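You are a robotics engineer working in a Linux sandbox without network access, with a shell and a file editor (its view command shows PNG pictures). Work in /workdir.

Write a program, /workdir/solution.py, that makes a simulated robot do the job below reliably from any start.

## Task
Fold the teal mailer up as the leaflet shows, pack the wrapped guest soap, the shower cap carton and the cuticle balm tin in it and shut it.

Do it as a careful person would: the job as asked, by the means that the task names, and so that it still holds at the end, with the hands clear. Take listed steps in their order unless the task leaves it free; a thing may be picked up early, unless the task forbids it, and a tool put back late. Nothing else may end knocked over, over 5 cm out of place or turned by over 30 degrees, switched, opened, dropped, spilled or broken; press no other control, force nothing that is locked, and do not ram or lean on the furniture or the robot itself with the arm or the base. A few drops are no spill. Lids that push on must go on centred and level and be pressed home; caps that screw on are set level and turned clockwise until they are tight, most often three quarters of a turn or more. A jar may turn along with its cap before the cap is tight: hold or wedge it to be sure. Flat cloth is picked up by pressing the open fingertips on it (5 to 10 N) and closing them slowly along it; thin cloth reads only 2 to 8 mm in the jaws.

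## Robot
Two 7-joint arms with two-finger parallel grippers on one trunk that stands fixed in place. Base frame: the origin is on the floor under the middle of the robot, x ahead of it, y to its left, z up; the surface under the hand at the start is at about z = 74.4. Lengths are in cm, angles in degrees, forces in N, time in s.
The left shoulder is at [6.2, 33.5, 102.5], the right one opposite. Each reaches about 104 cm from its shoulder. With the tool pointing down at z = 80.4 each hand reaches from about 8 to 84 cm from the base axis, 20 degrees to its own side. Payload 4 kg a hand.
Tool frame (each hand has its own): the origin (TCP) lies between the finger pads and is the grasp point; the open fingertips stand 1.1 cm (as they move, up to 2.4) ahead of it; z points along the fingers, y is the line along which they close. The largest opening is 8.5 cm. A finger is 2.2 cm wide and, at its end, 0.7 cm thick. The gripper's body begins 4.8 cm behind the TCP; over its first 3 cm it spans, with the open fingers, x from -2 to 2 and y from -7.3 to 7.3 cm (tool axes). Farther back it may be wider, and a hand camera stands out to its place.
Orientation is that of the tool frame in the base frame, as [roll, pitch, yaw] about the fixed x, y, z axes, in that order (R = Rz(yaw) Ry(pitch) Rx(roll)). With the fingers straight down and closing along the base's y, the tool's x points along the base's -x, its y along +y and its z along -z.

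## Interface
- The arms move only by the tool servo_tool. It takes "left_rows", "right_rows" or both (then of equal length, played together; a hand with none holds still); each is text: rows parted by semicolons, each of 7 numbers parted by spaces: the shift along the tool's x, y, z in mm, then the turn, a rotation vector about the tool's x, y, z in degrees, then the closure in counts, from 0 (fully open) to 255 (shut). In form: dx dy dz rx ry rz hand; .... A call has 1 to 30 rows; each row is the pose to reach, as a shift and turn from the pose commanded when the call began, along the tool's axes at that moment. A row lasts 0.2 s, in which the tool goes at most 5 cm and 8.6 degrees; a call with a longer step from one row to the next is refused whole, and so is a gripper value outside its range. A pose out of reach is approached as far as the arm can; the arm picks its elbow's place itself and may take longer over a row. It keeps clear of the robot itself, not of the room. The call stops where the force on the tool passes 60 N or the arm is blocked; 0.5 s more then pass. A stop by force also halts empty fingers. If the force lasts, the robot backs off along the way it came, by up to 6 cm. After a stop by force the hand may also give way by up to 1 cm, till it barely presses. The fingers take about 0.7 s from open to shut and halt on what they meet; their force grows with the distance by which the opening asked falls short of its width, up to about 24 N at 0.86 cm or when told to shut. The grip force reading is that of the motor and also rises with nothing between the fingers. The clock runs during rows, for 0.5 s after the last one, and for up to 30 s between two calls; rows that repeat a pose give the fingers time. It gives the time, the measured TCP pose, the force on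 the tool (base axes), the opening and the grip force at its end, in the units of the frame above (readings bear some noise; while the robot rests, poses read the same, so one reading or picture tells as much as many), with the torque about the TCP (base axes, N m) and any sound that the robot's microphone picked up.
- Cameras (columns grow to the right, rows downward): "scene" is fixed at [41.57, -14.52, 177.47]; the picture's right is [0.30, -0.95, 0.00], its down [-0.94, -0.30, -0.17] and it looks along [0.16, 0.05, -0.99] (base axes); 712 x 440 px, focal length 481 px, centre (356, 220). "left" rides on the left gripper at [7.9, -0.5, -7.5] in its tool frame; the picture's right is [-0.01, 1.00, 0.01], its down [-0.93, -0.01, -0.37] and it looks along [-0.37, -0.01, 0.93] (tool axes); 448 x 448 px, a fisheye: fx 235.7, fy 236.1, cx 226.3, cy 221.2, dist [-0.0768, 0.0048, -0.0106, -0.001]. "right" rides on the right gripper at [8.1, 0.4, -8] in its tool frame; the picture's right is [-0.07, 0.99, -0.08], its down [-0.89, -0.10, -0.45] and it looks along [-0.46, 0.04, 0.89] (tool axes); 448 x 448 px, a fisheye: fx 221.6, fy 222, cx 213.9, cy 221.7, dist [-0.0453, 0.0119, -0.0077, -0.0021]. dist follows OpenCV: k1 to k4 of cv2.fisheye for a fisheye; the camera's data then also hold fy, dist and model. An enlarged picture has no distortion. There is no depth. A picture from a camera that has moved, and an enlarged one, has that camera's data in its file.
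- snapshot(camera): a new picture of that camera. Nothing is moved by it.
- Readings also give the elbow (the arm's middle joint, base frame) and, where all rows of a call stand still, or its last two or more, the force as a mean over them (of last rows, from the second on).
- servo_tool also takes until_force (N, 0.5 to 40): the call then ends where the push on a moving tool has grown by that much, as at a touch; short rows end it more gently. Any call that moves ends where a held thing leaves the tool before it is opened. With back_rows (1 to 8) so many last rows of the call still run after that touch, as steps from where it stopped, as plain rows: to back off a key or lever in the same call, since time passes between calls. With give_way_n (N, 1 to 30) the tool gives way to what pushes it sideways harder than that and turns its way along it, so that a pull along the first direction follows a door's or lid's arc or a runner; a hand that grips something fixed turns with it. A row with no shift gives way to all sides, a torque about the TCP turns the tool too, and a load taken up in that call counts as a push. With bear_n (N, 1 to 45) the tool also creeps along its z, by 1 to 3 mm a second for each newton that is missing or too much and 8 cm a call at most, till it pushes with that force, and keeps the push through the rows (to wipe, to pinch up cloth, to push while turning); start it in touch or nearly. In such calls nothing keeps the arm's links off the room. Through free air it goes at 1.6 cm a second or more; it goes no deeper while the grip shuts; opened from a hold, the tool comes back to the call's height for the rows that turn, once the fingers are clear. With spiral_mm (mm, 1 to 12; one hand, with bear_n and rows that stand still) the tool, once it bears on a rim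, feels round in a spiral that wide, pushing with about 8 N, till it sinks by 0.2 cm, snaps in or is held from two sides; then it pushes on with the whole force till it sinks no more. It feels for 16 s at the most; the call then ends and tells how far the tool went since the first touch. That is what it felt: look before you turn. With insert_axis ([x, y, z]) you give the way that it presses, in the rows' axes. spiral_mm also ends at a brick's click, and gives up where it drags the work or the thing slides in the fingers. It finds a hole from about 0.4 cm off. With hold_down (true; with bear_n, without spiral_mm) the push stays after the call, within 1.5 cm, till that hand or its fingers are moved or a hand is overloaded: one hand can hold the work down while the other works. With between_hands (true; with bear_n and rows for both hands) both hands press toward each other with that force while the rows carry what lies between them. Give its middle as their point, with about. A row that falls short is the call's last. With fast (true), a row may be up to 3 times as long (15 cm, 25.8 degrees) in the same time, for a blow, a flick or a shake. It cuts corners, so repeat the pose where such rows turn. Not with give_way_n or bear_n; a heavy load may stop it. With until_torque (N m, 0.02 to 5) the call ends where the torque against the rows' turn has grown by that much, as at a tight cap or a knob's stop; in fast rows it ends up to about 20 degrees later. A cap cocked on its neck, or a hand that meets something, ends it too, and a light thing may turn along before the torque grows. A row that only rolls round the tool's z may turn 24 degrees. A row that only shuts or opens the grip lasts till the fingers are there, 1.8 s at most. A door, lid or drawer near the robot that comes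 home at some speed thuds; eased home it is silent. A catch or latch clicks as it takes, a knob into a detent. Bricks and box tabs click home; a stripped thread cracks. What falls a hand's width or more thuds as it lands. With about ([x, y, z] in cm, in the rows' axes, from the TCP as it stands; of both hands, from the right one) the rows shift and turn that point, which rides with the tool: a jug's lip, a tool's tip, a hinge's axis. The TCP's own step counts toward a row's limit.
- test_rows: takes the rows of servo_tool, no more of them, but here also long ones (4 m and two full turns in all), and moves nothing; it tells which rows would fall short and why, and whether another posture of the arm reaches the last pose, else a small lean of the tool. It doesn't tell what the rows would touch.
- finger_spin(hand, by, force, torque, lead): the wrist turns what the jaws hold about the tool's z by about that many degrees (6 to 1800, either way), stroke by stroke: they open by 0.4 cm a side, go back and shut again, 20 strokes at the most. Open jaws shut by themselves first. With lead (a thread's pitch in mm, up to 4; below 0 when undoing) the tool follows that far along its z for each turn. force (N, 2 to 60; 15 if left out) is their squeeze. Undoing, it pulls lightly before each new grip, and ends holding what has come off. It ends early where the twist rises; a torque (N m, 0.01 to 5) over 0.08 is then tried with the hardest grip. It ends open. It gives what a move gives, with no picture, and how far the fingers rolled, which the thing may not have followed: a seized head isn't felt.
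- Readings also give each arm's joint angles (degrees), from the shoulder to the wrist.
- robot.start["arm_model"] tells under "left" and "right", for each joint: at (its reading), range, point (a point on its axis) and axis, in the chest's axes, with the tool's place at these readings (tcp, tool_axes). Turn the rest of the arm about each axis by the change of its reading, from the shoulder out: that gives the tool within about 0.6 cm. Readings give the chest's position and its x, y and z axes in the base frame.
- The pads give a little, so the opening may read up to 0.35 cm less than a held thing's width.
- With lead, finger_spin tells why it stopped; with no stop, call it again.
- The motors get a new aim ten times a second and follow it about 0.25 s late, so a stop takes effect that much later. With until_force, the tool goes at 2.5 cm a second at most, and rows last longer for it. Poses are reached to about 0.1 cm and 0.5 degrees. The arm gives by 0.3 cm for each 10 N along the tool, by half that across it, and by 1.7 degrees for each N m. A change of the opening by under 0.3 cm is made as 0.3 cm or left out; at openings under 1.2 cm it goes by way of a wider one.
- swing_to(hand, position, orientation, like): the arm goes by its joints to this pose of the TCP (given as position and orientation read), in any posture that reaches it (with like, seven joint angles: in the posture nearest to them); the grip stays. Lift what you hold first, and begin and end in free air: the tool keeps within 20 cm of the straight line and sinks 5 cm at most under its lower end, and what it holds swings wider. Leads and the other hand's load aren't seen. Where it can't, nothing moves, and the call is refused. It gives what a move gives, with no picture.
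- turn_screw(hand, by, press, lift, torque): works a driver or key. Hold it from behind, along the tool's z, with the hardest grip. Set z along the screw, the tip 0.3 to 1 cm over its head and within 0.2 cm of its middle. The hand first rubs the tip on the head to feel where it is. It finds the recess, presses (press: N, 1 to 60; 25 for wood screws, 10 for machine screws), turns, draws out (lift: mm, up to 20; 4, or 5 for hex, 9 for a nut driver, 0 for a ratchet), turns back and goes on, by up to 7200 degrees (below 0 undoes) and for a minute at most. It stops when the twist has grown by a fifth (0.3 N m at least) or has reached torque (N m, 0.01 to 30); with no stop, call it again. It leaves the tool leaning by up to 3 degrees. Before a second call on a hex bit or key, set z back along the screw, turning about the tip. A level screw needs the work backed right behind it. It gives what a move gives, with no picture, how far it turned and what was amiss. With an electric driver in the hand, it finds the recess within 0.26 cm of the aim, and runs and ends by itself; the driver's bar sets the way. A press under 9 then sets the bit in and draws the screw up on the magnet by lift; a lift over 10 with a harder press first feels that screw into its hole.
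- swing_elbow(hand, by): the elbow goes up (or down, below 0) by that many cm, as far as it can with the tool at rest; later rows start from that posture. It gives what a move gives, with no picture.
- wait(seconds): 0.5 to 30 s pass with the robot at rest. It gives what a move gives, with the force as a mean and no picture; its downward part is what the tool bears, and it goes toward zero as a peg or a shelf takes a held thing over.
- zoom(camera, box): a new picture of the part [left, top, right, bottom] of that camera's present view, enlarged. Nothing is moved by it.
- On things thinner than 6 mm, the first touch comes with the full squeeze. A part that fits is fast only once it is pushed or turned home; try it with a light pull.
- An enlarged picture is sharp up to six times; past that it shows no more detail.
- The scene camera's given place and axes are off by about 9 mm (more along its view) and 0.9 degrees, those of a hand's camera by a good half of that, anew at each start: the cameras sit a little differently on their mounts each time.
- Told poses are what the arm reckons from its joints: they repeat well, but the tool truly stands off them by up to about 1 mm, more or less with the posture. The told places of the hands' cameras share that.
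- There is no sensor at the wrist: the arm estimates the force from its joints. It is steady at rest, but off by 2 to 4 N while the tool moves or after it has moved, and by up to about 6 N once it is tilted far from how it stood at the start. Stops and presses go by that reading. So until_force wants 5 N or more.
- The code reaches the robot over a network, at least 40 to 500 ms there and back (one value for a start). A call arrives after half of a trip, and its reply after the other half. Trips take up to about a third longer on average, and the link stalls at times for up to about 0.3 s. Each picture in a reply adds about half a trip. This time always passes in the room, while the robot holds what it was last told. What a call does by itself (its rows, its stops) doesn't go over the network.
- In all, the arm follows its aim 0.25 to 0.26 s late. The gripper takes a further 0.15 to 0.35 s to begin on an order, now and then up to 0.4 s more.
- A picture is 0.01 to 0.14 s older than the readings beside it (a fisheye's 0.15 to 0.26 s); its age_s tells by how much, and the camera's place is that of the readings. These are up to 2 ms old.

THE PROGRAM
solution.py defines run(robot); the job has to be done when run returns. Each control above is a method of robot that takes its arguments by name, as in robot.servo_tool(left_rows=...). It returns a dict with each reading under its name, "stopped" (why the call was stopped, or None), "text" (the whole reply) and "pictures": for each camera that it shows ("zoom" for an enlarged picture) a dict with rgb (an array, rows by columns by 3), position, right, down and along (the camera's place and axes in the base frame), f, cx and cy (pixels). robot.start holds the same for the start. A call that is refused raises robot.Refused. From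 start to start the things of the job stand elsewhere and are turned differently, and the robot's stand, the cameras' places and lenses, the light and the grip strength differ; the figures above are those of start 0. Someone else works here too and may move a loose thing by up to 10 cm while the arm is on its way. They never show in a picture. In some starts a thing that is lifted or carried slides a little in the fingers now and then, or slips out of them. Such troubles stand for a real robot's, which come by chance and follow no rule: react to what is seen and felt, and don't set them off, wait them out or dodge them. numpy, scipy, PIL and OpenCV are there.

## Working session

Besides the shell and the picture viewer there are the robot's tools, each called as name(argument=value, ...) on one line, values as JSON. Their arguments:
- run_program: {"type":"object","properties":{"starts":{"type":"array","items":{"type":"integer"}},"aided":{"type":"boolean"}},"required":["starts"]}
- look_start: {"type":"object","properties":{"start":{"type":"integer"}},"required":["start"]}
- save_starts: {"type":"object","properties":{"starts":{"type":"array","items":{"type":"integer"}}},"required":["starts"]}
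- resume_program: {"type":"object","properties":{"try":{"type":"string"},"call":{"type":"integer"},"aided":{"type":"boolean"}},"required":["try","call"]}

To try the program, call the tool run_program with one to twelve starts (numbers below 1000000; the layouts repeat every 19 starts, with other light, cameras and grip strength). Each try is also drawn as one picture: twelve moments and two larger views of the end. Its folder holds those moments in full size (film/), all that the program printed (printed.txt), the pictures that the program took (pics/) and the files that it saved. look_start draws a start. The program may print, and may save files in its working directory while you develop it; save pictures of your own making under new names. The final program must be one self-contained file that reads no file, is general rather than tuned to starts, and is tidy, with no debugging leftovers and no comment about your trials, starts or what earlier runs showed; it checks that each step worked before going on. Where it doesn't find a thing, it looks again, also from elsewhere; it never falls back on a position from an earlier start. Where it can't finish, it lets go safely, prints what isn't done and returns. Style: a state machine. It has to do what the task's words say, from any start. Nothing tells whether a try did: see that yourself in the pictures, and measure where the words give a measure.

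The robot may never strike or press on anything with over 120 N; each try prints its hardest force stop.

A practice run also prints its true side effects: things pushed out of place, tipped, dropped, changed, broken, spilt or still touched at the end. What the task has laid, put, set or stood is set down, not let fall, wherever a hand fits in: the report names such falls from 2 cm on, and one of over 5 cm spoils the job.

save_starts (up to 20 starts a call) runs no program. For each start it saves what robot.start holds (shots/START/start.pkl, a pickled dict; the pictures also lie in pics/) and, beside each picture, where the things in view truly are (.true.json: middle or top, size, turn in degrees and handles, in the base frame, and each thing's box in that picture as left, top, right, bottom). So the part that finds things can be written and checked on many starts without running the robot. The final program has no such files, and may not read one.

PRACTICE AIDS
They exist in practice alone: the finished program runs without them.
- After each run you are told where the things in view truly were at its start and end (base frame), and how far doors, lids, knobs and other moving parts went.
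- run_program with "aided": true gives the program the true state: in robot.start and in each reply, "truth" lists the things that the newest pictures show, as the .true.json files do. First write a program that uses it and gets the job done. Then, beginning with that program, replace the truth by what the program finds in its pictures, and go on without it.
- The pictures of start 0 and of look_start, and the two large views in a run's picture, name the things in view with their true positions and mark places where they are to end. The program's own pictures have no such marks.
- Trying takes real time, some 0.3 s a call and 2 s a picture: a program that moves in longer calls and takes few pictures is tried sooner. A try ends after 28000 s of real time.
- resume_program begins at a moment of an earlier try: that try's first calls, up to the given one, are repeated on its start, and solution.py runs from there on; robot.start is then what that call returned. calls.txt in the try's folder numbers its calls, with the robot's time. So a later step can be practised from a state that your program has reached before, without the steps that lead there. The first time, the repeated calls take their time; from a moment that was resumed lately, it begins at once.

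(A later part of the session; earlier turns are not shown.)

```bash
cd /workdir && cat src/90_job.py
```

```text
# --------------------------------------------------------- the state machine

BACK_AHEAD, SIDES_AHEAD, PACK_AHEAD, LID_AHEAD = 45, 51, 47, 57


class Job:
    """Each state does one step, checks it and returns the next state. A setback repeats the state."""

    SETBACKS_PER_STATE, MOST_STEPS = 4, 70

    def __init__(self, robot):
        self.robot, self.arms, self.eyes = robot, Arms(robot), Eyes(robot)
        self.table = self.box = self.holder = None
        self.shape, self.sides_locked, self.packed, self.shifted = {}, 0, [], Counter()

    def run(self):
        state, setbacks = self.survey, Counter()
        for _ in range(self.MOST_STEPS):
            dbg_state(self, state.__name__)  #D
            try:
                state = state()
            except (Setback, self.robot.Refused) as setback:
                print('%s: %s' % (state.__name__, setback))
                dbg(self, 'SETBACK %s' % setback, pic=True, joints=True)  #D
                setbacks[state.__name__] += 1
                self.back_off(self.free_hands())
                if setbacks[state.__name__] == self.SETBACKS_PER_STATE:
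                    break
            if state is None:
                print('The mailer is folded, packed and shut.')
                return
        self.back_off(HANDS)
        print('Not done: %s.' % ', '.join(self.left_to_do()))

    def left_to_do(self):
        return ['folding the mailer up'] * (self.sides_locked < 2) \
            + ['packing the ' + item.name for item in ITEMS if item not in self.packed] + ['shutting the mailer']

    # What the states share

    def free_hands(self):
        return [hand for hand in HANDS if hand != self.holder or not (self.arms.holds(hand) or hand in self.arms.preload)]

    def back_off(self, hands):
        """These hands set down or let go what they have, draw back along their fingers and park."""
        arms = self.arms
        for hand in hands:
            arms.preload.pop(hand, None)
            with suppress(Setback, self.robot.Refused):
                pose = arms.aim[hand]
                if has_item(arms, hand):
                    set_down(arms, hand, pose.raised(self.eyes.height + GRIP_HEIGHT - pose.tip[2]))
            with suppress(Setback, self.robot.Refused):
                pose = arms.aim[hand].opened(2.5) if arms.holds(hand) else arms.aim[hand]
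                if pose.tip[2] < self.eyes.height + 20:
                    arms.move(hand, *[pose] * 4, pose.backed(6).raised(1), pose.backed(6).raised(8))
        with suppress(Setback, self.robot.Refused):
            arms.park(*hands)

    def observe(self, *creases):
        self.arms.park(*self.free_hands())
        return self.locate(self.eyes.look('scene', *self.free_hands()), *creases)

    def locate(self, views, *creases):
        """Brings the mailer's place and these creases' angles up to date. Held, it can only slip sideways."""
        for crease in creases:
            self.shape[crease] = likeliest_angle(views, self.box, self.shape, crease, range(0, 121, 10))
        box, shape = fit_mailer(views, self.box, self.shape, creases)
        if match(views, box, shape) < 0.65 or not is_at(box, self.box, 1, 3):
            found = search_mailer(views, self.box, self.shape, 14, 40, creases=creases)
            box, shape = max((box, shape), fit_mailer(views, *found, creases), key=lambda fit: match(views, *fit))
        dbg_fit(self, views, box, shape, creases)  #D
        if match(views, box, shape) < 0.3:
            raise Setback('the mailer is not to be made out')
        if self.holder and self.arms.holds(self.holder):
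            box = Frame(self.box.point(np.clip(self.box.local(box.origin)[0], -1.5, 1.5), 0, 0), self.box.yaw)
        self.box, self.shape = box, shape
        return views

    def find_items(self, views, items):
        """Where these items lie on the table. For one that doesn't show, the hands look from farther out."""
        points, places = grid(self.eyes.height + ITEM_HEIGHT, 0.4), {}
        for ahead, across in ((None, None), (50, 42), (38, 24), (56, 20)):
            if ahead:
                self.arms.together({hand: [Pose((ahead, across * OUTWARD[hand], SURFACE + 28), attitude(0), WIDE_OPEN)]
                                    for hand in HANDS})
                views = self.eyes.look('scene', *HANDS)
                self.arms.park(*HANDS)
            for item in items:
                places[item] = places.get(item) or find_item(views, item, points, 0.4)
                dbg_item(item, places[item])  #D
            if all(places.values()):
                break
        return {item: place for item, place in places.items() if place}

    def take_over(self, hand):
        """This hand takes the front wall, and the one that held it lets go."""
        take_wall(self.arms, self.box, hand, self.shape['front'])
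        self.holder = hand
        if self.arms.holds(OTHER[hand]):
            leave_wall(self.arms, OTHER[hand])
            self.arms.park(OTHER[hand])

    def working_hand(self):
        """The hand that is free for the folding, once the holder is sure to have the mailer."""
        if self.holder in self.free_hands():
            self.observe('front')
            self.take_over(self.holder)
            self.offer_side(OTHER[self.holder])
        return OTHER[self.holder]

    def drag(self, ahead, wall, across=0):
        """The holder draws the mailer to a work place and sets the front wall to that angle."""
        self.box, self.shape['front'] = work_place(self.table, ahead, across), wall
        grip = wall_grip(self.box, self.holder, wall)
        self.arms.move(self.holder, grip.raised(0.15), grip, step=2.5)
        self.check_hold()

    def offer_side(self, hand):
        """Draws the mailer away from the hand that is to work on its side, so that its elbow stays in."""
        self.drag(SIDES_AHEAD, 90, -8 * OUTWARD[hand])

    def stand_at(self, ahead, shift, turn):
        """Leaves the open box standing free at a work place, to within that shift and turn."""
        for _ in range(3):
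            if self.holder and self.arms.holds(self.holder):
                self.drag(ahead, OPEN_BOX['front'])
                leave_wall(self.arms, self.holder)
            self.holder = None
            views = self.observe()
            if is_at(self.box, work_place(self.table, ahead), shift, turn):
                return views
            self.take_over('left' if wrap(self.box.yaw + 90) < 0 else 'right')
        raise Setback('the box does not stay in its place')

    def contents(self):
        """The items that a look into the open box shows, with their places."""
        self.arms.move('right', self.box.pose((0, -9, 11), 90, width=WIDE_OPEN))
        views, (x, y, z) = self.eyes.look('right'), self.box.point(0, 0, CARD + ITEM_HEIGHT)
        points = grid(z, 0.2, (x - 12, x + 12), (y - 14, y + 14))
        within = np.all(np.abs(self.box.local(points))[..., :2] < (8, 4.5), axis=2)
        places = {item: find_item(views, item, points, 0.2, within) for item in ITEMS}
        [dbg_item(item, find_item(views, item, points, 0.2, within)) for item in ITEMS]  #D
        return {item: place for item, place in places.items() if place}

    def lid_slope(self):
        return self.shape['back'] + self.shape.get('lid', 0) - 90

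    def check_hold(self):
        if not self.arms.holds(self.holder):
            raise Setback('the front wall has slipped out of the fingers')

    # The states

    def survey(self):
        """Finds the blank and the table, feels the table's height and calibrates the cameras on the blank."""
        arms, eyes = self.arms, self.eyes
        arms.park(*HANDS)
        views = eyes.look('scene', *HANDS)
        box, _ = search_mailer(views, Frame((54, 0, SURFACE), 0), {}, 36, 180, free_height=True)
        x, y = np.clip(box.point(0, 6, 0)[:2], (44, -18), (54, 18)) if match(views, box, {}) > 0.25 else (50, 0)
        for heading, across in ((-90, 21), (45, 15)):
            arms.together({hand: [Pose((x, y + across * OUTWARD[hand], SURFACE + 27), attitude(heading * OUTWARD[hand]))]
                           for hand in HANDS})
            views += eyes.look(*HANDS)
        arms.empty = {hand: arms.width(hand) for hand in HANDS}
        box, _ = search_mailer(views, Frame((54, 0, SURFACE), 0), {}, 36, 180, free_height=True)
        box, _ = fit_mailer(views, box, {}, free_height=True, mounts=eyes.mounts, widths=(2, 0.8, 0.3))
        log('seen T', box.origin, match(views, box, {}), arms.empty)  #D
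        if match(views, box, {}) < 0.7:
            raise Setback('the flat mailer is not in sight')
        table = find_table(views, box.origin[2])
        spot = min((box.point(u, v, CARD) for u, v in PRESS_SPOTS if abs(u) < 8), key=lambda p: norm(p - table.point(17, y, 0)))
        hand = hand_for(spot)
        arms.park(OTHER[hand])
        touch = Pose(spot, attitude(0))
        arms.move(hand, touch.raised(2.5))
        if not arms.move(hand, touch.raised(-2.5), step=0.2, until_force=7):
            raise Setback('the fingers did not meet the table')
        arms.move(hand, arms.aim[hand].raised(0.6))
        arms.settle({hand: arms.aim[hand].raised(-0.6)}, 8)
        eyes.height = arms.measured(hand).tip[2] - CARD
        arms.move(hand, *arms.letting_go(hand, 8))
        self.box, _ = fit_mailer(views, Frame((*box.origin[:2], eyes.height), box.yaw), {},
                                 mounts=eyes.mounts, widths=(2, 0.8, 0.3, 0.15))
        self.table = find_table(views, eyes.height)
        log('T %.2f' % eyes.height, self.table.origin, self.table.yaw, eyes.mounts)  #D
        dbg_fit(self, views, self.box, {}, ())  #D
        return self.make_room

    def make_room(self):
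        """Puts aside one item that lies where the folding needs room, or that crowds another."""
        views = self.observe()
        places = self.find_items(views, ITEMS)
        for item, place in sorted(places.items(), key=lambda entry: -abs(entry[1].origin[1])):
            others = {other: there for other, there in places.items() if other != item}
            crowded = any(norm(there.origin - place.origin) < 8 for there in others.values())
            depth = intrusion(place.origin, self.table, self.box)
            if self.shifted[item] == 3 or not (crowded or depth > 0.5):
                continue
            spot = spot_aside(views, self.table, self.box, place, [there.origin for there in others.values()])
            log('aside', item.name, spot)  #D
            if spot is None or norm((spot - place.origin)[:2]) < 2:
                continue
            if not self.shifted[item] or intrusion(spot, self.table, self.box) < depth - 3:
                self.shifted[item] += 1
                put_aside(self.arms, *pick(self.arms, self.eyes, item, place, self.table, footprints(others)), spot)
                return self.make_room
        return self.slide_to_edge

    def slide_to_edge(self):
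        self.observe()
        goal, _ = edge_place(self.table)
        if is_at(self.box, goal, 1.5, 6):
            return self.raise_front_wall
        slide(self.arms, self.table, self.box, goal)
        self.arms.park(*HANDS)
        self.box, _ = search_mailer(self.eyes.look('scene', *HANDS), goal, self.shape, 30, 180)
        return self.slide_to_edge

    def raise_front_wall(self):
        lift_front_wall(self.arms, self.box, edge_place(self.table)[1])
        self.shape['front'] = 68
        return self.raise_back_wall

    def raise_back_wall(self):
        if len(self.free_hands()) == 2:
            self.observe('front', *self.shape.keys() & {'back'})
            if self.shape['front'] < LOWEST_WALL and self.shape.get('back', 0) < 15:
                return self.slide_to_edge
            self.take_over(edge_place(self.table)[1])
        self.drag(BACK_AHEAD, 70)
        self.shape['back'] = 55
        crease_back_wall(self.arms, self.box, self.holder)
        self.check_hold()
        self.drag(SIDES_AHEAD, 85)
        self.observe('back')
        if self.shape['back'] < 30:
            raise Setback('the back wall has not stayed up')
        self.take_over(OTHER[self.holder])
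        return self.turn_ears_in

    def turn_ears_in(self):
        hand = self.working_hand()
        self.offer_side(hand)
        fold_ears(self.arms, self.box, hand, self.shape['back'])
        self.check_hold()
        ears = on_side(hand, front_ear=88, back_ear=88)
        self.shape.update(ears)
        views = self.observe('back')
        if any(likeliest_angle(views, self.box, self.shape, ear, (0, 30, 60, 88)) < 60 for ear in ears):
            raise Setback('an ear has not stayed in')
        if self.holder + ' back ear' in self.shape:
            return self.bend_side_up
        self.take_over(hand)
        return self.turn_ears_in

    def bend_side_up(self):
        hand, first = self.working_hand(), not self.sides_locked
        self.arms.park(hand, posture=ELBOW_UP)
        crease_side(self.arms, self.box, hand, 70 if first else 85)
        self.offer_side(hand)
        self.shape[hand + ' outer'] = 40
        self.observe(hand + ' outer', *[self.holder + ' outer', 'back'] * first)
        if self.shape[hand + ' outer'] < 22:
            raise Setback('the side has not stayed up')
        if not first:
            return self.roll_side_in
        self.take_over(hand)
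        return self.stand_walls_up

    def stand_walls_up(self):
        hand = self.working_hand()
        self.offer_side(self.holder)
        self.arms.park(hand, posture=ELBOW_UP)
        brace_walls(self.arms, self.box, hand, self.shape['back'])
        if likeliest_angle(self.eyes.look('scene', *HANDS), self.box, {**self.shape, 'back': 90}, 'back', (20, 45, 90)) < 90:
            raise Setback('the back wall has not come upright')
        leave_wall(self.arms, self.holder)
        self.holder, self.shape['back'] = hand, 90
        return self.roll_side_in

    def roll_side_in(self):
        hand = self.working_hand()
        curled = hand + ' top' in self.shape
        if curled:
            self.observe('front', 'back')
            if not self.sides_locked and min(self.shape['front'], self.shape['back']) < 80:
                return self.end_bracing
        self.shape.update(on_side(hand, **SPRUNG))
        roll_side(self.arms, self.box, hand, curled)
        if not lock_side(self.arms, self.box, hand):
            raise Setback("the inner wall's tabs have not clicked home")
        self.shape.update(on_side(hand, **ROLLED))
        self.sides_locked += 1
        if self.sides_locked == 1:
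            return self.end_bracing
        self.shape = dict(OPEN_BOX)
        self.arms.park(hand)
        return self.pack

    def end_bracing(self):
        """The free hand takes the front wall, for the second side or to brace the walls anew."""
        self.observe()
        bracer = self.holder
        self.take_over(OTHER[bracer])
        leave_brace(self.arms, self.box, bracer)
        if self.sides_locked:
            self.offer_side(bracer)
            return self.bend_side_up
        self.observe('back')
        return self.stand_walls_up

    def pack(self):
        """Looks what the box holds, and packs one more item."""
        self.stand_at(PACK_AHEAD, 3, 6)
        inside = self.contents()
        self.packed = list(inside)
        missing = [item for item in ITEMS if item not in inside]
        if not missing:
            return self.turn_wings_in
        places = self.find_items(self.observe(), missing)
        if not places:
            raise Setback('the %s is nowhere to be seen' % missing[0].name)
        item = next(iter(places))
        place = places.pop(item)
        hand, _ = pick(self.arms, self.eyes, item, place, self.table, footprints(places))
        bring_beside(self.arms, hand, self.box)
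        self.locate(self.eyes.look('scene', *HANDS))
        if not is_at(self.box, work_place(self.table, PACK_AHEAD), 5, 12):
            raise Setback('the box has been moved')
        start = float(np.clip(item.slot, -2.6, 2.2))
        put_in_box(self.arms, hand, self.box, start)
        if item.slot != start:
            push_along(self.arms, hand, self.box, item, start)
        pose = self.arms.aim[hand]
        self.arms.move(hand, pose.raised(6), pose.raised(12).shifted(self.box.direction(0, -7, 0)))
        return self.pack

    def turn_wings_in(self):
        views = self.stand_at(LID_AHEAD, 1.5, 4)
        wings = {hand: likeliest_angle(views, self.box, self.shape, hand + ' wing', range(0, 101, 25)) for hand in HANDS}
        fold_wings(self.arms, self.box, self.lid_slope(), wings)
        self.holder = 'left'
        self.shape.update({'lid': 135 - self.shape['back'], 'left wing': 92, 'right wing': 92})
        leave_wing(self.arms, self.box, 'right')
        return self.bend_tuck_flap

    def bend_tuck_flap(self):
        self.arms.park('right', posture=ELBOW_UP)
        take_tuck(self.arms, self.box, 'right', self.lid_slope(), self.shape.get('tuck', 0))
        if 'left' not in self.arms.preload:
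            leave_wing(self.arms, self.box, 'left')
            self.arms.park('left', posture=ELBOW_UP)
            press_rim(self.arms, self.box, 'left')
        self.shape['tuck'] = 44
        crease_tuck(self.arms, self.box, 'right')
        return self.shut_lid

    def shut_lid(self):
        arms = self.arms
        arms.park(*self.free_hands(), posture=ELBOW_UP)
        if not self.holder:
            press_rim(arms, self.box, 'left')
        self.holder = None
        tuck_in(arms, self.box, 'right')
        arms.move('left', *arms.letting_go('left'), arms.aim['left'].shifted(self.box.direction(-10, 0, 8)))
        arms.park(*HANDS, posture=ELBOW_UP)
        arms.together({hand: from_the_side(self.box, hand, (24, 3, 6)) for hand in HANDS})
        views = self.eyes.look('scene', *HANDS)
        arms.park(*HANDS, posture=ELBOW_UP)
        self.shape = dict(SHUT_BOX)
        self.locate(views, 'lid', 'tuck')
        if self.lid_slope() < 82:
            raise Setback('the lid has not stayed shut')
        return None


def footprints(places):
    """Circles that cover these items."""
    return [(place.point(end * (item.length - item.width) / 2, 0, 0), item.width * 0.62)
            for item, place in places.items() for end in (-1, 1)]


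def run(robot):
    robot = dbg_begin(robot)  #D
    job = Job(robot)
    globals()['JOB'] = job  #D
    job.run()
```

```bash
cd /workdir && cat src/10_core.py src/20_mailer.py
```

```text
import math
import re
import sys  #D
from collections import Counter, namedtuple
from contextlib import suppress

import cv2
import numpy as np
from scipy.ndimage import map_coordinates
from scipy.optimize import least_squares
from scipy.spatial.transform import Rotation

# ------------------------------------------------------------------ geometry

X, Y, Z = np.eye(3)
HANDS = ('left', 'right')
OTHER = {'left': 'right', 'right': 'left'}
OUTWARD = {'left': 1, 'right': -1}
FINGER_WIDTH, WIDE_OPEN, HAND_LENGTH = 2.2, 8.5, 33.4
SHOULDER = {hand: np.array([6.2, 33.5 * OUTWARD[hand], 102.5]) for hand in HANDS}
WRIST_REACH = (27.5, 70.0)
SURFACE, PLATE_AHEAD = 74.4, 16.0


class Setback(Exception):
    """A step did not have the effect that it should have had."""


def vec(*values):
    return np.array(values, float)


def norm(v):
    return float(np.linalg.norm(v))


def unit(v):
    return np.asarray(v, float) / norm(v)


def sin(degrees):
    return math.sin(math.radians(degrees))


def cos(degrees):
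    return math.cos(math.radians(degrees))


def compass(degrees):
    return vec(cos(degrees), sin(degrees), 0)


def bearing(v):
    return math.degrees(math.atan2(v[1], v[0]))


def wrap(degrees, middle=0.0, period=360.0):
    return (degrees - middle + period / 2) % period - period / 2 + middle


def rotation(rotvec):
    return cv2.Rodrigues(np.radians(np.asarray(rotvec, float)))[0]


def rotvec_of(matrix):
    return Rotation.from_matrix(matrix).as_rotvec(degrees=True)


def attitude(heading, lean=0.0, toward=0.0):
    """Fingers down with the camera at `heading`, then the wrist leant over `toward` a bearing."""
    x = compass(heading)
    return rotation(compass(toward + 90) * lean) @ np.column_stack([x, np.cross(-Z, x), -Z])


def tip_ahead(width):
    """How far the fingertips stand ahead of the TCP at this opening."""
    return math.sqrt(5.75 ** 2 - (width / 2 - 0.57) ** 2) - 3.3


class Pose:
    """A hand: the point midway between its fingertips, its axes and its opening."""

    def __init__(self, tip, axes, width=0.0):
        self.tip, self.axes, self.width = np.asarray(tip, float), axes, width

    @property
    def tcp(self):
        return self.tip - self.axes[:, 2] * tip_ahead(self.width)

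    def shifted(self, by):
        return Pose(self.tip + by, self.axes, self.width)

    def raised(self, by):
        return self.shifted(Z * by)

    def backed(self, by):
        return self.shifted(-self.axes[:, 2] * by)

    def opened(self, width):
        return Pose(self.tip, self.axes, width)

    def with_tcp_kept(self, width):
        return Pose(self.tcp + self.axes[:, 2] * tip_ahead(width), self.axes, width)

    def turned(self, rotvec, about):
        turn = rotation(rotvec)
        return Pose(about + turn @ (self.tip - about), turn @ self.axes, self.width)

    def resting(self, normal):
        """Moved along `normal` till the fingertips just touch the plane through the tip."""
        x, y, _ = np.abs(normal @ self.axes)
        return self.shifted(normal * (x * FINGER_WIDTH / 2 + y * (self.width / 2 + 0.5)))

    def in_reach(self, hand):
        return WRIST_REACH[0] < norm(self.backed(HAND_LENGTH).tip - SHOULDER[hand]) < WRIST_REACH[1]

    def tilt_and_heading(self, hand):
        """The heading is counted the way round that the hand's last joint can go."""
        up = -self.axes[:, 2]
        tilt = compass(bearing(up) + 90) * math.degrees(math.acos(np.clip(up[2], -1, 1)))
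        return tilt, wrap(bearing(rotation(-tilt) @ self.axes[:, 0]), -45 * OUTWARD[hand])


def between(hand, a, b, part):
    (tilt_a, heading_a), (tilt_b, heading_b) = a.tilt_and_heading(hand), b.tilt_and_heading(hand)
    axes = rotation(tilt_a + (tilt_b - tilt_a) * part) @ attitude(heading_a + (heading_b - heading_a) * part)
    return Pose(a.tip + (b.tip - a.tip) * part, axes, a.width + (b.width - a.width) * part)


class Frame:
    """A level frame on the table. With side -1 it is mirrored, so one motion serves either side."""

    def __init__(self, origin, yaw, side=1):
        self.origin, self.yaw, self.side = np.asarray(origin, float), yaw, side
        self.axes = rotation(Z * yaw) * vec(side, 1, 1)

    def mirrored(self, side):
        return Frame(self.origin, self.yaw, side)

    def point(self, *local):
        return self.origin + self.axes @ vec(*local)

    def direction(self, *local):
        return self.axes @ vec(*local)

    def local(self, point):
        return (np.asarray(point, float) - self.origin) @ self.axes

    def pose(self, tip, heading, lean=0.0, toward=0.0, width=0.0):
        heading, toward = (bearing(self.axes @ compass(a)) for a in (heading, toward))
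        return Pose(self.point(*tip), attitude(heading, lean, toward), width)


# ---------------------------------------------------------------------- arms

ELBOW_UP = [-17, 18, -7, 95, -20, 72, 88]
ELBOW_OUT = [-57, 38, -77, 93, 17, 71, 51]
ELBOW_WIDE = [-70, 55, -98, 93, 33, 78, 32]


class Arms:
    """Moves the two hands along lists of poses and keeps their latest readings."""

    ROWS_PER_CALL = 30
    COMPLIANCE = vec(0.04, 0.04, 0.055)

    def __init__(self, robot):
        self.robot, self.reading = robot, robot.start
        self.aim = {hand: self.measured(hand) for hand in HANDS}
        self.preload, self.clicks, self.rest = {}, 0, ELBOW_OUT
        self.empty = dict.fromkeys(HANDS, 0.0)

    def measured(self, hand):
        axes = Rotation.from_euler('xyz', self.reading[hand + '_orientation'], degrees=True).as_matrix()
        width = self.width(hand)
        return Pose(self.reading[hand + '_position'] + axes[:, 2] * tip_ahead(width), axes, width)

    def width(self, hand):
        return float(np.clip(self.reading[hand + '_gripper_width'], 0, WIDE_OPEN))

    def force(self, hand):
        return vec(*self.reading[hand + '_ft_force'])

    def squeeze(self, hand):
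        return self.reading[hand + '_grip_force']

    def move(self, hand, *poses, **options):
        return self.together({hand: list(poses)}, **options)

    def together(self, paths, step=4.5, turn=8.0, carrying=False, **options):
        """Plays the paths in step. Tells whether an asked-for touch ended them."""
        rows = self._rows(paths, step, turn)
        while any(rows.values()):
            sent = {hand: poses[:self.ROWS_PER_CALL] for hand, poses in rows.items()}
            wanted = {**self.aim, **{hand: poses[-1] for hand, poses in sent.items()}}
            self.reading = self.robot.servo_tool(
                **{hand + '_rows': self._text(hand, poses) for hand, poses in sent.items()}, **options)
            dbg_reply(self.reading)  #D
            text, stopped = self.reading['text'], self.reading['stopped']
            self.clicks += ' '.join(re.findall(r'heard:.*', text)).count('click')
            for hand, pose in wanted.items():
                fell_short = stopped or hand + ' hand out of reach' in text
                self.aim[hand] = self.measured(hand).with_tcp_kept(pose.width) if fell_short else pose
            if not stopped:
                if any(norm(self.aim[hand].tip - pose.tip) > 1.5 for hand, pose in wanted.items()):
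                    raise Setback('a pose is out of reach')
                rows = {hand: poses[self.ROWS_PER_CALL:] for hand, poses in rows.items()}
            elif 'left the tool' in stopped:
                if carrying:
                    raise Setback('what the hand held has slipped out')
                row = re.search(r'row (\d+)', stopped)
                rest = {hand: poses[min(int(row.group(1)) if row else 1, len(sent[hand])) - 1:]
                        for hand, poses in rows.items()}
                rows = self._rows({hand: rest.get(hand, [wanted[hand]]) for hand in HANDS}, step, turn)
            elif 'until_force' in options:
                return True
            else:
                if 'something outside' in stopped:
                    self.rest = ELBOW_UP
                raise Setback('an arm was stopped: %s' % stopped)
        return False

    def _rows(self, paths, step, turn):
        rows = {hand: [self.aim[hand]] for hand in paths}
        for index in range(max(map(len, paths.values()), default=0)):
            legs = {hand: (rows[hand][-1], path[min(index, len(path) - 1)]) for hand, path in paths.items()}
            count = 1
            for hand, (a, b) in legs.items():
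                probes = [between(hand, a, b, part) for part in np.linspace(0, 1, 5)]
                for p, q in zip(probes, probes[1:]):
                    need = max(norm(q.tcp - p.tcp) / step, norm(rotvec_of(p.axes.T @ q.axes)) / turn)
                    count = max(count, math.ceil(4 * need))
            for hand, (a, b) in legs.items():
                rows[hand] += [between(hand, a, b, (k + 1) / count) for k in range(count)]
        return {hand: poses[1:] for hand, poses in rows.items()}

    def _text(self, hand, poses):
        start = self.aim[hand]
        return ';'.join('%.2f %.2f %.2f %.3f %.3f %.3f %d' % (
            *(pose.tcp - start.tcp) @ start.axes * 10, *rotvec_of(start.axes.T @ pose.axes),
            round(255 * (1 - pose.width / WIDE_OPEN))) for pose in poses)

    def joints(self, hand):
        return vec(*self.reading[hand + '_joint angles'])

    def holds(self, hand):
        return self.aim[hand].width == 0 and self.width(hand) > self.empty[hand] + 0.07

    def park(self, *hands, posture=None):
        """Takes hands aside, facing the work, and resets their arms, as elbows and wrists wander with use."""
        posture, poses, paths = posture or self.rest, {}, {}
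        for hand in hands:
            side, width = OUTWARD[hand], self.aim[hand].width
            poses[hand] = Pose((47, 29 * side, SURFACE + 25), attitude(-70 * side, 22, 90 * side), width)
            tilt, heading = self.aim[hand].tilt_and_heading(hand)
            heading += np.clip(0.5 * side * (self.joints(hand)[6] - posture[6]), -95, 95)
            heading = np.clip(heading, -45 * side - 170, -45 * side + 170)
            paths[hand] = [Pose(poses[hand].tip, rotation(tilt * 0.3) @ attitude(heading), width)]
        with suppress(Setback):
            self.together({hand: path for hand, path in paths.items() if norm(self.aim[hand].tip - path[0].tip) > 1})
        for hand, pose in poses.items():
            if np.abs(self.joints(hand) - posture).max() < 8 and norm(self.aim[hand].tip - pose.tip) < 1:
                continue
            orientation = Rotation.from_matrix(pose.axes).as_euler('xyz', degrees=True)
            try:
                self.reading = self.robot.swing_to(hand=hand, position=pose.tcp.tolist(),
                                                   orientation=orientation.tolist(), like=posture)
                dbg_reply(self.reading)  #D
                self.aim[hand] = self.measured(hand).opened(pose.width)
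            except self.robot.Refused:
                log('swing refused', sys.exc_info()[1])  #D
                self.move(hand, pose)

    def press(self, paths, force):
        """Sets the fingertips down at the end of each path and keeps them pushing straight down."""
        self.together({hand: path[:-1] + [path[-1].raised(h) for h in (2, 0.7, 0.5)] for hand, path in paths.items()})
        self.settle({hand: path[-1] for hand, path in paths.items()}, force)

    def settle(self, spots, force):
        """From just above its spot, each hand bears down with that force and without a sideways push."""
        unloaded = {hand: self.force(hand) for hand in spots}
        self.together({hand: [spot.raised(-0.035 * force)] for hand, spot in spots.items()}, step=0.5)
        for _ in range(6):
            excess = {hand: self.force(hand) - unloaded[hand] - Z * force for hand in spots}
            if all(abs(e[2]) < 0.25 * force and norm(e[:2]) < 0.1 * force + 1 for e in excess.values()):
                break
            self.together({hand: [self.aim[hand].shifted(np.clip(e * self.COMPLIANCE, -0.8, 0.8))]
                           for hand, e in excess.items()}, step=0.5)
        for hand, spot in spots.items():
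            if (self.force(hand) - unloaded[hand])[2] < 0.4 * force:
                raise Setback('the fingertips found nothing to press on')
            self.preload[hand] = self.aim[hand].tip - self.measured(hand).tip

    def letting_go(self, hand, lift=2.0):
        """The poses by which a pressing hand leaves its place without dragging it."""
        pose = self.aim[hand].shifted(-self.preload.pop(hand, 0))
        return [pose.raised(0.1), pose.raised(0.5), pose.raised(lift)]


# ---------------------------------------------------------------- the mailer
# Its frame: u to the right, v toward the lid, z up from the table, from the middle of its base.
# A shape gives the angle of each crease, by the name of the panel that the crease carries.

CARD = 0.2


def rectangle(u0, u1, v0, v1):
    return [(u0, v0), (u1, v0), (u1, v1), (u0, v1)]


def cut_of_blank():
    """For each panel: the panel it hangs on, a point of the crease, the crease's axis, the outline."""
    panels = {
        'base': (None, (0, 0), X, rectangle(-9.58, 9.58, -5.6, 5.6)),
        'front': ('base', (0, -5.6), -X, rectangle(-9.33, 9.33, -11.4, -5.6)),
        'back': ('base', (0, 5.6), X, rectangle(-9.33, 9.33, 5.6, 11.39)),
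        'lid': ('back', (0, 11.39), X, rectangle(-8.75, 8.75, 11.39, 22.36)),
        'tuck': ('lid', (0, 22.36), X, [(-8.3, 22.36), (8.3, 22.36), (8.3, 25.5), (7.7, 26.9),
                                        (6.3, 27.5), (-6.3, 27.5), (-7.7, 26.9), (-8.3, 25.5)])}
    ear = np.array([(9.33, 5.85), (14.3, 5.85), (14.7, 6.25), (14.7, 9.7), (12.1, 11.05), (9.33, 11.2)])
    wing = [(8.75, 11.68), (10.5, 12.2), (12.2, 13.76), (13.75, 16.1), (13.8, 20.05), (8.75, 21.85)]
    for side in HANDS:
        s = -OUTWARD[side]
        for name, parent, outline in (
                ('front ear', 'front', ear * (1, -1)), ('back ear', 'back', ear), ('wing', 'lid', wing),
                ('outer', 'base', rectangle(9.58, 15.38, -5.6, 5.6)),
                ('top', side + ' outer', rectangle(15.38, 15.87, -5.3, 5.3)),
                ('inner', side + ' top', [(15.87, -5.3), (21.5, -5), (21.5, 5), (15.87, 5.3)])):
            panels[side + ' ' + name] = (parent, (s * outline[0][0], 0), -s * Y, np.array(outline) * (s, 1))
    return {name: (parent, vec(*crease, CARD / 2), axis, dotted(outline))
            for name, (parent, crease, axis, outline) in panels.items()}


def dotted(outline):
    corners = np.column_stack([outline, np.full(len(outline), CARD / 2)])
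    return np.vstack([np.linspace(a, b, math.ceil(norm(b - a) / 1.2), endpoint=False)
                      for a, b in zip(corners, np.roll(corners, -1, 0))])


def on_side(side, **angles):
    return {side + ' ' + name.replace('_', ' '): angle for name, angle in angles.items()}


PANELS = cut_of_blank()
ROLLED = dict(front_ear=90, back_ear=90, outer=90, top=90, inner=90)
SPRUNG = dict(outer=50, top=52, inner=45)
OPEN_BOX = {'front': 90, 'back': 89, **on_side('left', **ROLLED), **on_side('right', **ROLLED)}
SHUT_BOX = {**OPEN_BOX, 'lid': 91, 'tuck': 89, 'left wing': 90, 'right wing': 90}


def outlines(box, shape):
    """The dotted outline of every panel, in the base frame."""
    placed, result = {None: (box.axes, box.origin)}, []
    for name, (parent, crease, axis, dots) in PANELS.items():
        axes, origin = placed[parent]
        folded = axes @ rotation(axis * shape.get(name, 0))
        placed[name] = folded, origin + (axes - folded) @ crease
        result.append(dots @ folded.T + placed[name][1])
    return result
```

```bash
cd /workdir && cat src/30_vision.py src/40_slide.py
```

```text
# -------------------------------------------------------------------- seeing

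class View:
    """One picture with its camera, and which of its pixels show teal card or the bare table."""

    def __init__(self, camera, picture, height):
        self.camera, self.picture = camera, picture
        self.remount(np.zeros(6))
        red, green, blue = np.log(cv2.GaussianBlur(np.float32(picture['rgb']), (0, 0), 0.8) + 12).transpose(2, 0, 1)
        colour = np.dstack([red - green, blue - green, green])
        self.inside = np.float32(cv2.erode(np.uint8(green > 3), np.ones((3, 3))))
        glare = red > math.log(251 + 12)
        self.colour = colour - self._table_colour(colour, height)
        red, blue, light = self.colour.transpose(2, 0, 1)
        red[glare] = np.maximum(red[glare], 0)
        limit = np.clip(0.62 * np.median(np.append(red[red < -0.42], [-0.78] * 500)), -0.5, -0.34)
        self.teal = closed(np.uint8((red < limit) | (light < -0.5) & (red < -0.36)))
        red, blue = cv2.blur(red, (3, 3)), cv2.blur(blue, (3, 3))
        shade = np.clip(blue, 0.8 * np.minimum(light, 0), 0)
        self.table = np.uint8((np.hypot(red, blue - shade) < 0.075) & (light > -0.7))
        self.edge_distance = distance_inside(1 - self.teal) - distance_inside(self.teal)

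    def _table_colour(self, colour, height):
        samples = self.sample(colour, grid(height, 1.5, (44, 72), (-45, 45))).reshape(-1, 3)
        samples = samples[(samples[:, 0] > -0.3) & (samples[:, 2] > 4.2)]
        if not len(samples):
            return np.median(colour, axis=(0, 1))
        alike = np.linalg.norm(samples[::5, None, :2] - samples[:, :2], axis=2) < 0.04
        warmth = np.exp(6 * (samples[::5, 0] - samples[::5, 1]))
        return np.median(samples[alike[np.argmax(alike.sum(1) * warmth)]], axis=0)

    def remount(self, error):
        """Corrects the told place and axes by a shift and a turn in the camera's own axes."""
        told = np.column_stack([self.picture[axis] for axis in ('right', 'down', 'along')])
        self.position, self.axes = self.picture['position'] + told @ error[:3], told @ rotation(error[3:])

    def project(self, points):
        x, y, z = np.moveaxis((points - self.position) @ self.axes, -1, 0)
        if self.picture.get('model') == 'fisheye':
            radius = np.hypot(x, y) + 1e-9
            angle = np.arctan2(radius, z)
            scale = angle * np.polyval([*self.picture['dist'][::-1], 1], np.minimum(angle, 1.2) ** 2) / radius
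        else:
            scale = 1 / np.maximum(z, 1)
        f, fy = self.picture['f'], self.picture.get('fy', self.picture['f'])
        return np.stack([self.picture['cx'] + f * scale * x, self.picture['cy'] + fy * scale * y], -1)

    def sample(self, image, points):
        """What the image holds at a two-dimensional array of points; zero outside the picture."""
        return cv2.remap(image, np.float32(self.project(points)), None, cv2.INTER_LINEAR)

    def pixel_size(self, point):
        return norm(point - self.position) / self.picture['f']

    def off_edge(self, points):
        """How far outside the teal each point appears, in cm; below zero where it is inside."""
        pixels = np.moveaxis(self.project(points), -1, 0)[::-1]
        size = np.linalg.norm(points - self.position, axis=-1) / self.picture['f']
        return map_coordinates(self.edge_distance, pixels, output=float, order=1, cval=99) * size

    def drawn(self, polygons):
        mask = np.zeros_like(self.teal)
        for polygon in polygons:
            cv2.fillPoly(mask, [np.int32(self.project(polygon) * 8)], 1, shift=3)
        return closed(mask)

    def on_rim(self, polygons):
        """Which dots of these outlines lie on their common silhouette."""
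        dots = np.vstack(polygons)[None]
        mask = closed(self.drawn(polygons), 2 * math.ceil(0.4 / self.pixel_size(dots[0, 0])) + 1)
        return ((self.sample(distance_inside(mask), dots) < 1.0) & (self.sample(self.inside, dots) > 0.9))[0]


def closed(mask, size=3):
    return cv2.morphologyEx(mask, cv2.MORPH_CLOSE, np.ones((size, size), np.uint8))


def distance_inside(mask):
    return np.maximum(cv2.distanceTransform(mask, cv2.DIST_L2, 5) - 0.5, 0)


def grid(height, pitch, xs=(15, 95), ys=(-75, 75)):
    x, y = np.meshgrid(np.arange(*xs, pitch), np.arange(*ys, pitch), indexing='ij')
    return np.dstack([x, y, np.full_like(x, height)])


def rim_distances(views, box, shape):
    polygons = outlines(box, shape)
    return np.concatenate([view.off_edge(np.vstack(polygons)[view.on_rim(polygons)]) for view in views])


def match(views, box, shape):
    """The share of the mailer's silhouette that the pictures bear out."""
    distances = rim_distances(views, box, shape)
    return np.sum(np.abs(distances) < 0.4) / max(len(distances), 50)


def fit_mailer(views, box, shape, creases=(), free_height=False, mounts=None, widths=(0.8, 0.3, 0.15)):
    """Fits the mailer's place to the edges of the teal, and with it creases or the cameras' mounts."""
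    cameras = list(mounts or ())
    spread = np.concatenate([MOUNT_SPREAD * (2 if camera == 'scene' else 1) for camera in cameras] + [[]])
    start = np.concatenate([box.origin, [box.yaw], [shape.get(name, 0) for name in creases], 0 * spread])
    spread = np.concatenate([[99, 99, 99 if free_height else 1e-3, 99], [15] * len(creases), spread])

    def unpack(values):
        values = start + values
        if cameras:
            mounts.update(zip(cameras, values[4 + len(creases):].reshape(-1, 6)))
            for view in views:
                view.remount(mounts[view.camera])
        return Frame(values[:3], values[3]), {**shape, **dict(zip(creases, values[4:]))}

    def residuals(values, rims, width):
        dots = np.vstack(outlines(*unpack(values)))
        off = np.concatenate([view.off_edge(dots[rim]) for view, rim in zip(views, rims)])
        return np.concatenate([off / np.hypot(off, width), values / spread])

    values = np.zeros(len(start))
    for width in widths:
        polygons = outlines(*unpack(values))
        rims = [view.on_rim(polygons) for view in views]
        values = least_squares(residuals, values, args=(rims, width), ftol=1e-4, max_nfev=25).x
    fitted, shape = unpack(values)
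    return Frame(fitted.origin if free_height else (*fitted.origin[:2], box.origin[2]), wrap(fitted.yaw)), shape


MOUNT_SPREAD = vec(0.3, 0.3, 0.4, 0.35, 0.35, 0.35)


def search_mailer(views, guess, shape, reach, turn, **options):
    """Tries places and turns all round the guess and refines the best of them."""
    shifts = grid(0, 2.0, (-reach, reach + 1), (-reach, reach + 1)).reshape(-1, 1, 3)
    trials = []
    for yaw in guess.yaw + np.arange(-turn, turn + 1, 10):
        polygons = outlines(Frame(guess.origin, yaw), shape)
        dots = np.vstack(polygons)
        costs = np.hstack([np.minimum(np.abs(view.off_edge(dots[view.on_rim(polygons)][::3] + shifts)), 2.5)
                           for view in views]).mean(1)
        trials.append((costs.min(), Frame(guess.origin + shifts[costs.argmin(), 0], yaw)))
    trials.sort(key=lambda trial: trial[0])
    fits = [fit_mailer(views, box, shape, widths=(2, 0.8, 0.3), **options) for _, box in trials[:3]]
    return max(fits, key=lambda fit: match(views, *fit))


def likeliest_angle(views, box, shape, crease, angles):
    """The angle at which the mailer covers most teal and least table; the expected one if none stands out."""
    def merit(angle):
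        polygons = outlines(box, {**shape, crease: angle})
        area = sum(np.sum(view.drawn(polygons) * (view.teal * 1.1 - view.table - 0.1)) * view.pixel_size(box.origin) ** 2
                   for view in views)
        return area - 0.04 * abs(angle - shape.get(crease, 0))

    return max(angles, key=merit)


def seen_as(views, kind, points):
    """Where any of the views shows that kind of surface."""
    return np.max([view.sample(np.float32(getattr(view, kind)), points) for view in views], axis=0)


def find_table(views, height):
    """A frame on the table's near edge, straight ahead of the robot, with x into the table."""
    yaws, strength = range(-25, 26), []
    for yaw in yaws:
        strip = grid(height, 0.5, (16, 56), (-50, 50)) @ rotation(Z * yaw).T
        steps = []
        for view in views:
            colour = cv2.blur(view.sample(np.float32(view.colour), strip), (5, 3))
            top = cv2.blur(seen_as([view], 'table', strip) * (colour[..., 2] > -0.35), (1, 5))
            step = np.minimum(np.linalg.norm((colour[3:-2] - colour[:-5]) * (2, 2, 1), axis=2), 0.3)
            steps.append(step * top[5:] * seen_as([view], 'inside', strip)[:-5])
        strength.append(np.mean(steps, axis=(0, 2)))
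    strength = np.array(strength)
    innermost = np.flatnonzero(strength.max(0) > 0.75 * strength.max())[-1]
    strength[:, :max(0, innermost - 3)] = 0
    yaw, place = np.unravel_index(strength.argmax(), strength.shape)
    DBG['edge'] = strength.max()  #D
    if strength.max() < 0.025:
        raise Setback("the table's edge is not in sight")
    return Frame(((16.75 + 0.5 * place) / cos(yaws[yaw]), 0, height), yaws[yaw])


Item = namedtuple('Item', 'name length width mark tint slot')
ITEM_HEIGHT = 1.7
ITEMS = (Item('wrapped guest soap', 6.6, 4.2, (2.5, 4.2), (0, 1), 5.1),
         Item('shower cap carton', 6.0, 3.6, (6.0, 3.6), (-1.2, 0), -5.4),
         Item('cuticle balm tin', 4.0, 4.0, (3.2, 3.2), (1, 0), -0.3))


def find_item(views, item, points, pitch, within=None):
    """The middle and long direction of an item, by its coloured mark on a grid of points; or None."""
    size = math.ceil(6 / pitch)
    x, y = np.mgrid[-size:size + 1, -size:size + 1] * pitch

    def mean(image, where):
        return cv2.filter2D(image, -1, np.float32(where / where.sum()), borderType=cv2.BORDER_CONSTANT)

    best = (0.1, None)
    for view in views:
        red, blue, light = view.colour.transpose(2, 0, 1)
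        tint = item.tint[0] * red + item.tint[1] * (blue - 1.5 * np.maximum(np.abs(red) - 0.1, 0))
        tint = view.sample(np.float32(np.maximum(tint, 0) * (light > -0.9) * (1 - view.teal)), points)
        ring = np.abs(np.hypot(x, y) - 5) < 1
        table, teal = (mean(seen_as([view], kind, points), ring) for kind in ('table', 'teal'))
        lies_free = (table > 0.25) & (table + teal > 0.55) if within is None else within
        for angle in range(0, 180, 10) if item.length > item.width else [0]:
            along, across = x * cos(angle) + y * sin(angle), y * cos(angle) - x * sin(angle)
            a, b = np.abs(along) - item.mark[0] / 2, np.abs(across) - item.mark[1] / 2
            ends, sides = (a > 0) & (a < 1) & (b < 0), (b > 0) & (b < 1) & (a < 0)
            around = [mean(tint, strip & (way * sign > 0)) for strip, way in ((ends, along), (sides, across)) for sign in (1, -1)]
            score = (mean(tint, (a < 0) & (b < 0)) - (np.max(around, axis=0) + np.mean(around, axis=0)) / 2) * lies_free
            if score.max() > best[0]:
                best = score.max(), points.reshape(-1, 3)[score.argmax()], angle, tint
    DBG['score'] = best[0]  #D
    if best[1] is None:
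        return None
    _, middle, angle, tint = best
    slope = np.dot(np.dstack(np.gradient(cv2.GaussianBlur(tint, (0, 0), 0.3 / pitch))), (1, 1j))
    slope = slope[np.linalg.norm(points - middle, axis=2) < max(item.mark) / 2 + 0.7]
    return Frame(middle, wrap(np.angle(np.sum(slope ** 4 / (np.abs(slope) ** 2 + 1e-9)), deg=True) / 4, angle, 90))


class Eyes:
    """Takes pictures and corrects them by what is known of the cameras' mounts."""

    def __init__(self, robot):
        self.robot, self.height = robot, SURFACE
        self.mounts = {camera: np.zeros(6) for camera in ('scene', *HANDS)}

    def look(self, *cameras):
        self.robot.wait(seconds=0.5)
        views = [View(camera, self.robot.snapshot(camera=camera)['pictures'][camera], self.height) for camera in cameras]
        for view in views:
            view.remount(self.mounts[view.camera])
        return views


# ------------------------------------------------------------------- sliding

def under_edge(box, lifter, *tip):
    return box.mirrored(OUTWARD[lifter]).pose(tip, 55, 48, -125)


def gap_to_robot(box):
    """The room between the flat blank and the plate that carries the arms, which is about as high as the table."""
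    return np.vstack(outlines(box, {}))[:, 0].min() - PLATE_AHEAD


def edge_place(table):
    """Where the front wall's end hangs over the table's edge, and the hand that lifts it there."""
    places = []
    for lifter in HANDS if table.yaw < 0 else HANDS[::-1]:
        side = OUTWARD[lifter]
        for across in range(4, 22):
            box = Frame(table.point(8, -side * across, 0), table.yaw - 90 - 45 * side)
            if under_edge(box, lifter, 6.5, -13, 1).shifted(Y * side * 1.5).in_reach(lifter):
                break
        places.append((box, lifter))
    box, lifter = max(places, key=lambda place: min(gap_to_robot(place[0]), 1))
    return kept_off_robot(box, 1), lifter


def kept_off_robot(box, gap):
    return Frame(box.origin + X * max(0, gap - gap_to_robot(box)), box.yaw)


def work_place(table, ahead, across=0):
    """Square before the robot with the lid away from it, at least that far ahead."""
    edge = table.origin[0] - across * sin(table.yaw)
    return Frame((max(edge + 9, ahead), across, table.origin[2]), -90)


def is_at(box, goal, shift, turn):
    return norm(box.origin - goal.origin) < shift and abs(wrap(box.yaw - goal.yaw)) < turn


SLIDE_GAIN, SLIDE_SLACK = (1.04, 1.1), 0.3
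PRESS_SPOTS = [(u, v) for u in (-18, -13, -7, 0, 7, 13, 18) for v in (-2.5, 2.5)] \
    + [(u, v) for u in (-7, 0, 7) for v in (8.5, 14, 19, 24)]


def slide(arms, table, box, goal):
    """Slides the blank with a fingertip of each hand: to the goal, or to the middle if it needs more turning."""
    pivot, twist = box.point(0, 4, 0), wrap(goal.yaw - box.yaw) * SLIDE_GAIN[1]
    early, late = np.clip(np.linspace(0, 1.6, 13), 0, 1), np.clip(np.linspace(-0.3, 1, 13), 0, 1)
    for most in (110, 80, 50, 25, 0):
        turn = float(np.clip(twist, -most, most))
        shift = (goal if abs(twist - turn) < 15 else work_place(table, 39)).point(0, 4, 0) - pivot
        shift *= SLIDE_GAIN[0] + SLIDE_SLACK / max(norm(shift), 1)
        shifts, twists = (late, early) if shift @ table.axes[:, 0] > 0 else (early, late)
        stops = [Frame(pivot + shift * s + rotation(Z * turn * t) @ (box.origin - pivot), box.yaw + turn * t)
                 for s, t in zip(shifts, twists)]
        stops = [box] + [kept_off_robot(stop, 0.6 + abs(turn) / 50) for stop in stops[1:]]
        tracks = [np.array([stop.point(u, v, CARD) for stop in stops]) for u, v in PRESS_SPOTS]
        tracks = [t for t in tracks if table.local(t)[:, 0].min() > 3 and 32 < t[:, 0].min() and t[:, 0].max() < 69]
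        pairs = [(a, b) for a in tracks for b in tracks if norm(a[0] - b[0]) > 19 and (a - b)[:, 1].min() > 10
                 and all(norm(p[:2] - (6, 33.5 * s)) < 69 for t, s in ((a, 1), (b, -1)) for p in t)]
        if pairs:
            break
    else:
        raise Setback('the blank offers no hold to slide it by')
    pair = max(pairs, key=lambda p: min((p[0] - p[1])[:, 1].min(), 24) - 0.2 * norm((p[0][0] + p[1][0]) / 2 - pivot))
    paths = {hand: [Pose(p, attitude(-25 * OUTWARD[hand] + turn * (t - 0.5))) for p, t in zip(track, twists)]
             for hand, track in zip(HANDS, pair)}
    arms.press({hand: [path[0].raised(9), path[0]] for hand, path in paths.items()}, 8)
    arms.together({hand: [pose.shifted(arms.aim[hand].tip - path[0].tip) for pose in path[1:]]
                   for hand, path in paths.items()}, step=2.5)
    arms.together({hand: arms.letting_go(hand, 10) for hand in HANDS})
    dbg(JOB, 'slid', goal)  #D
```

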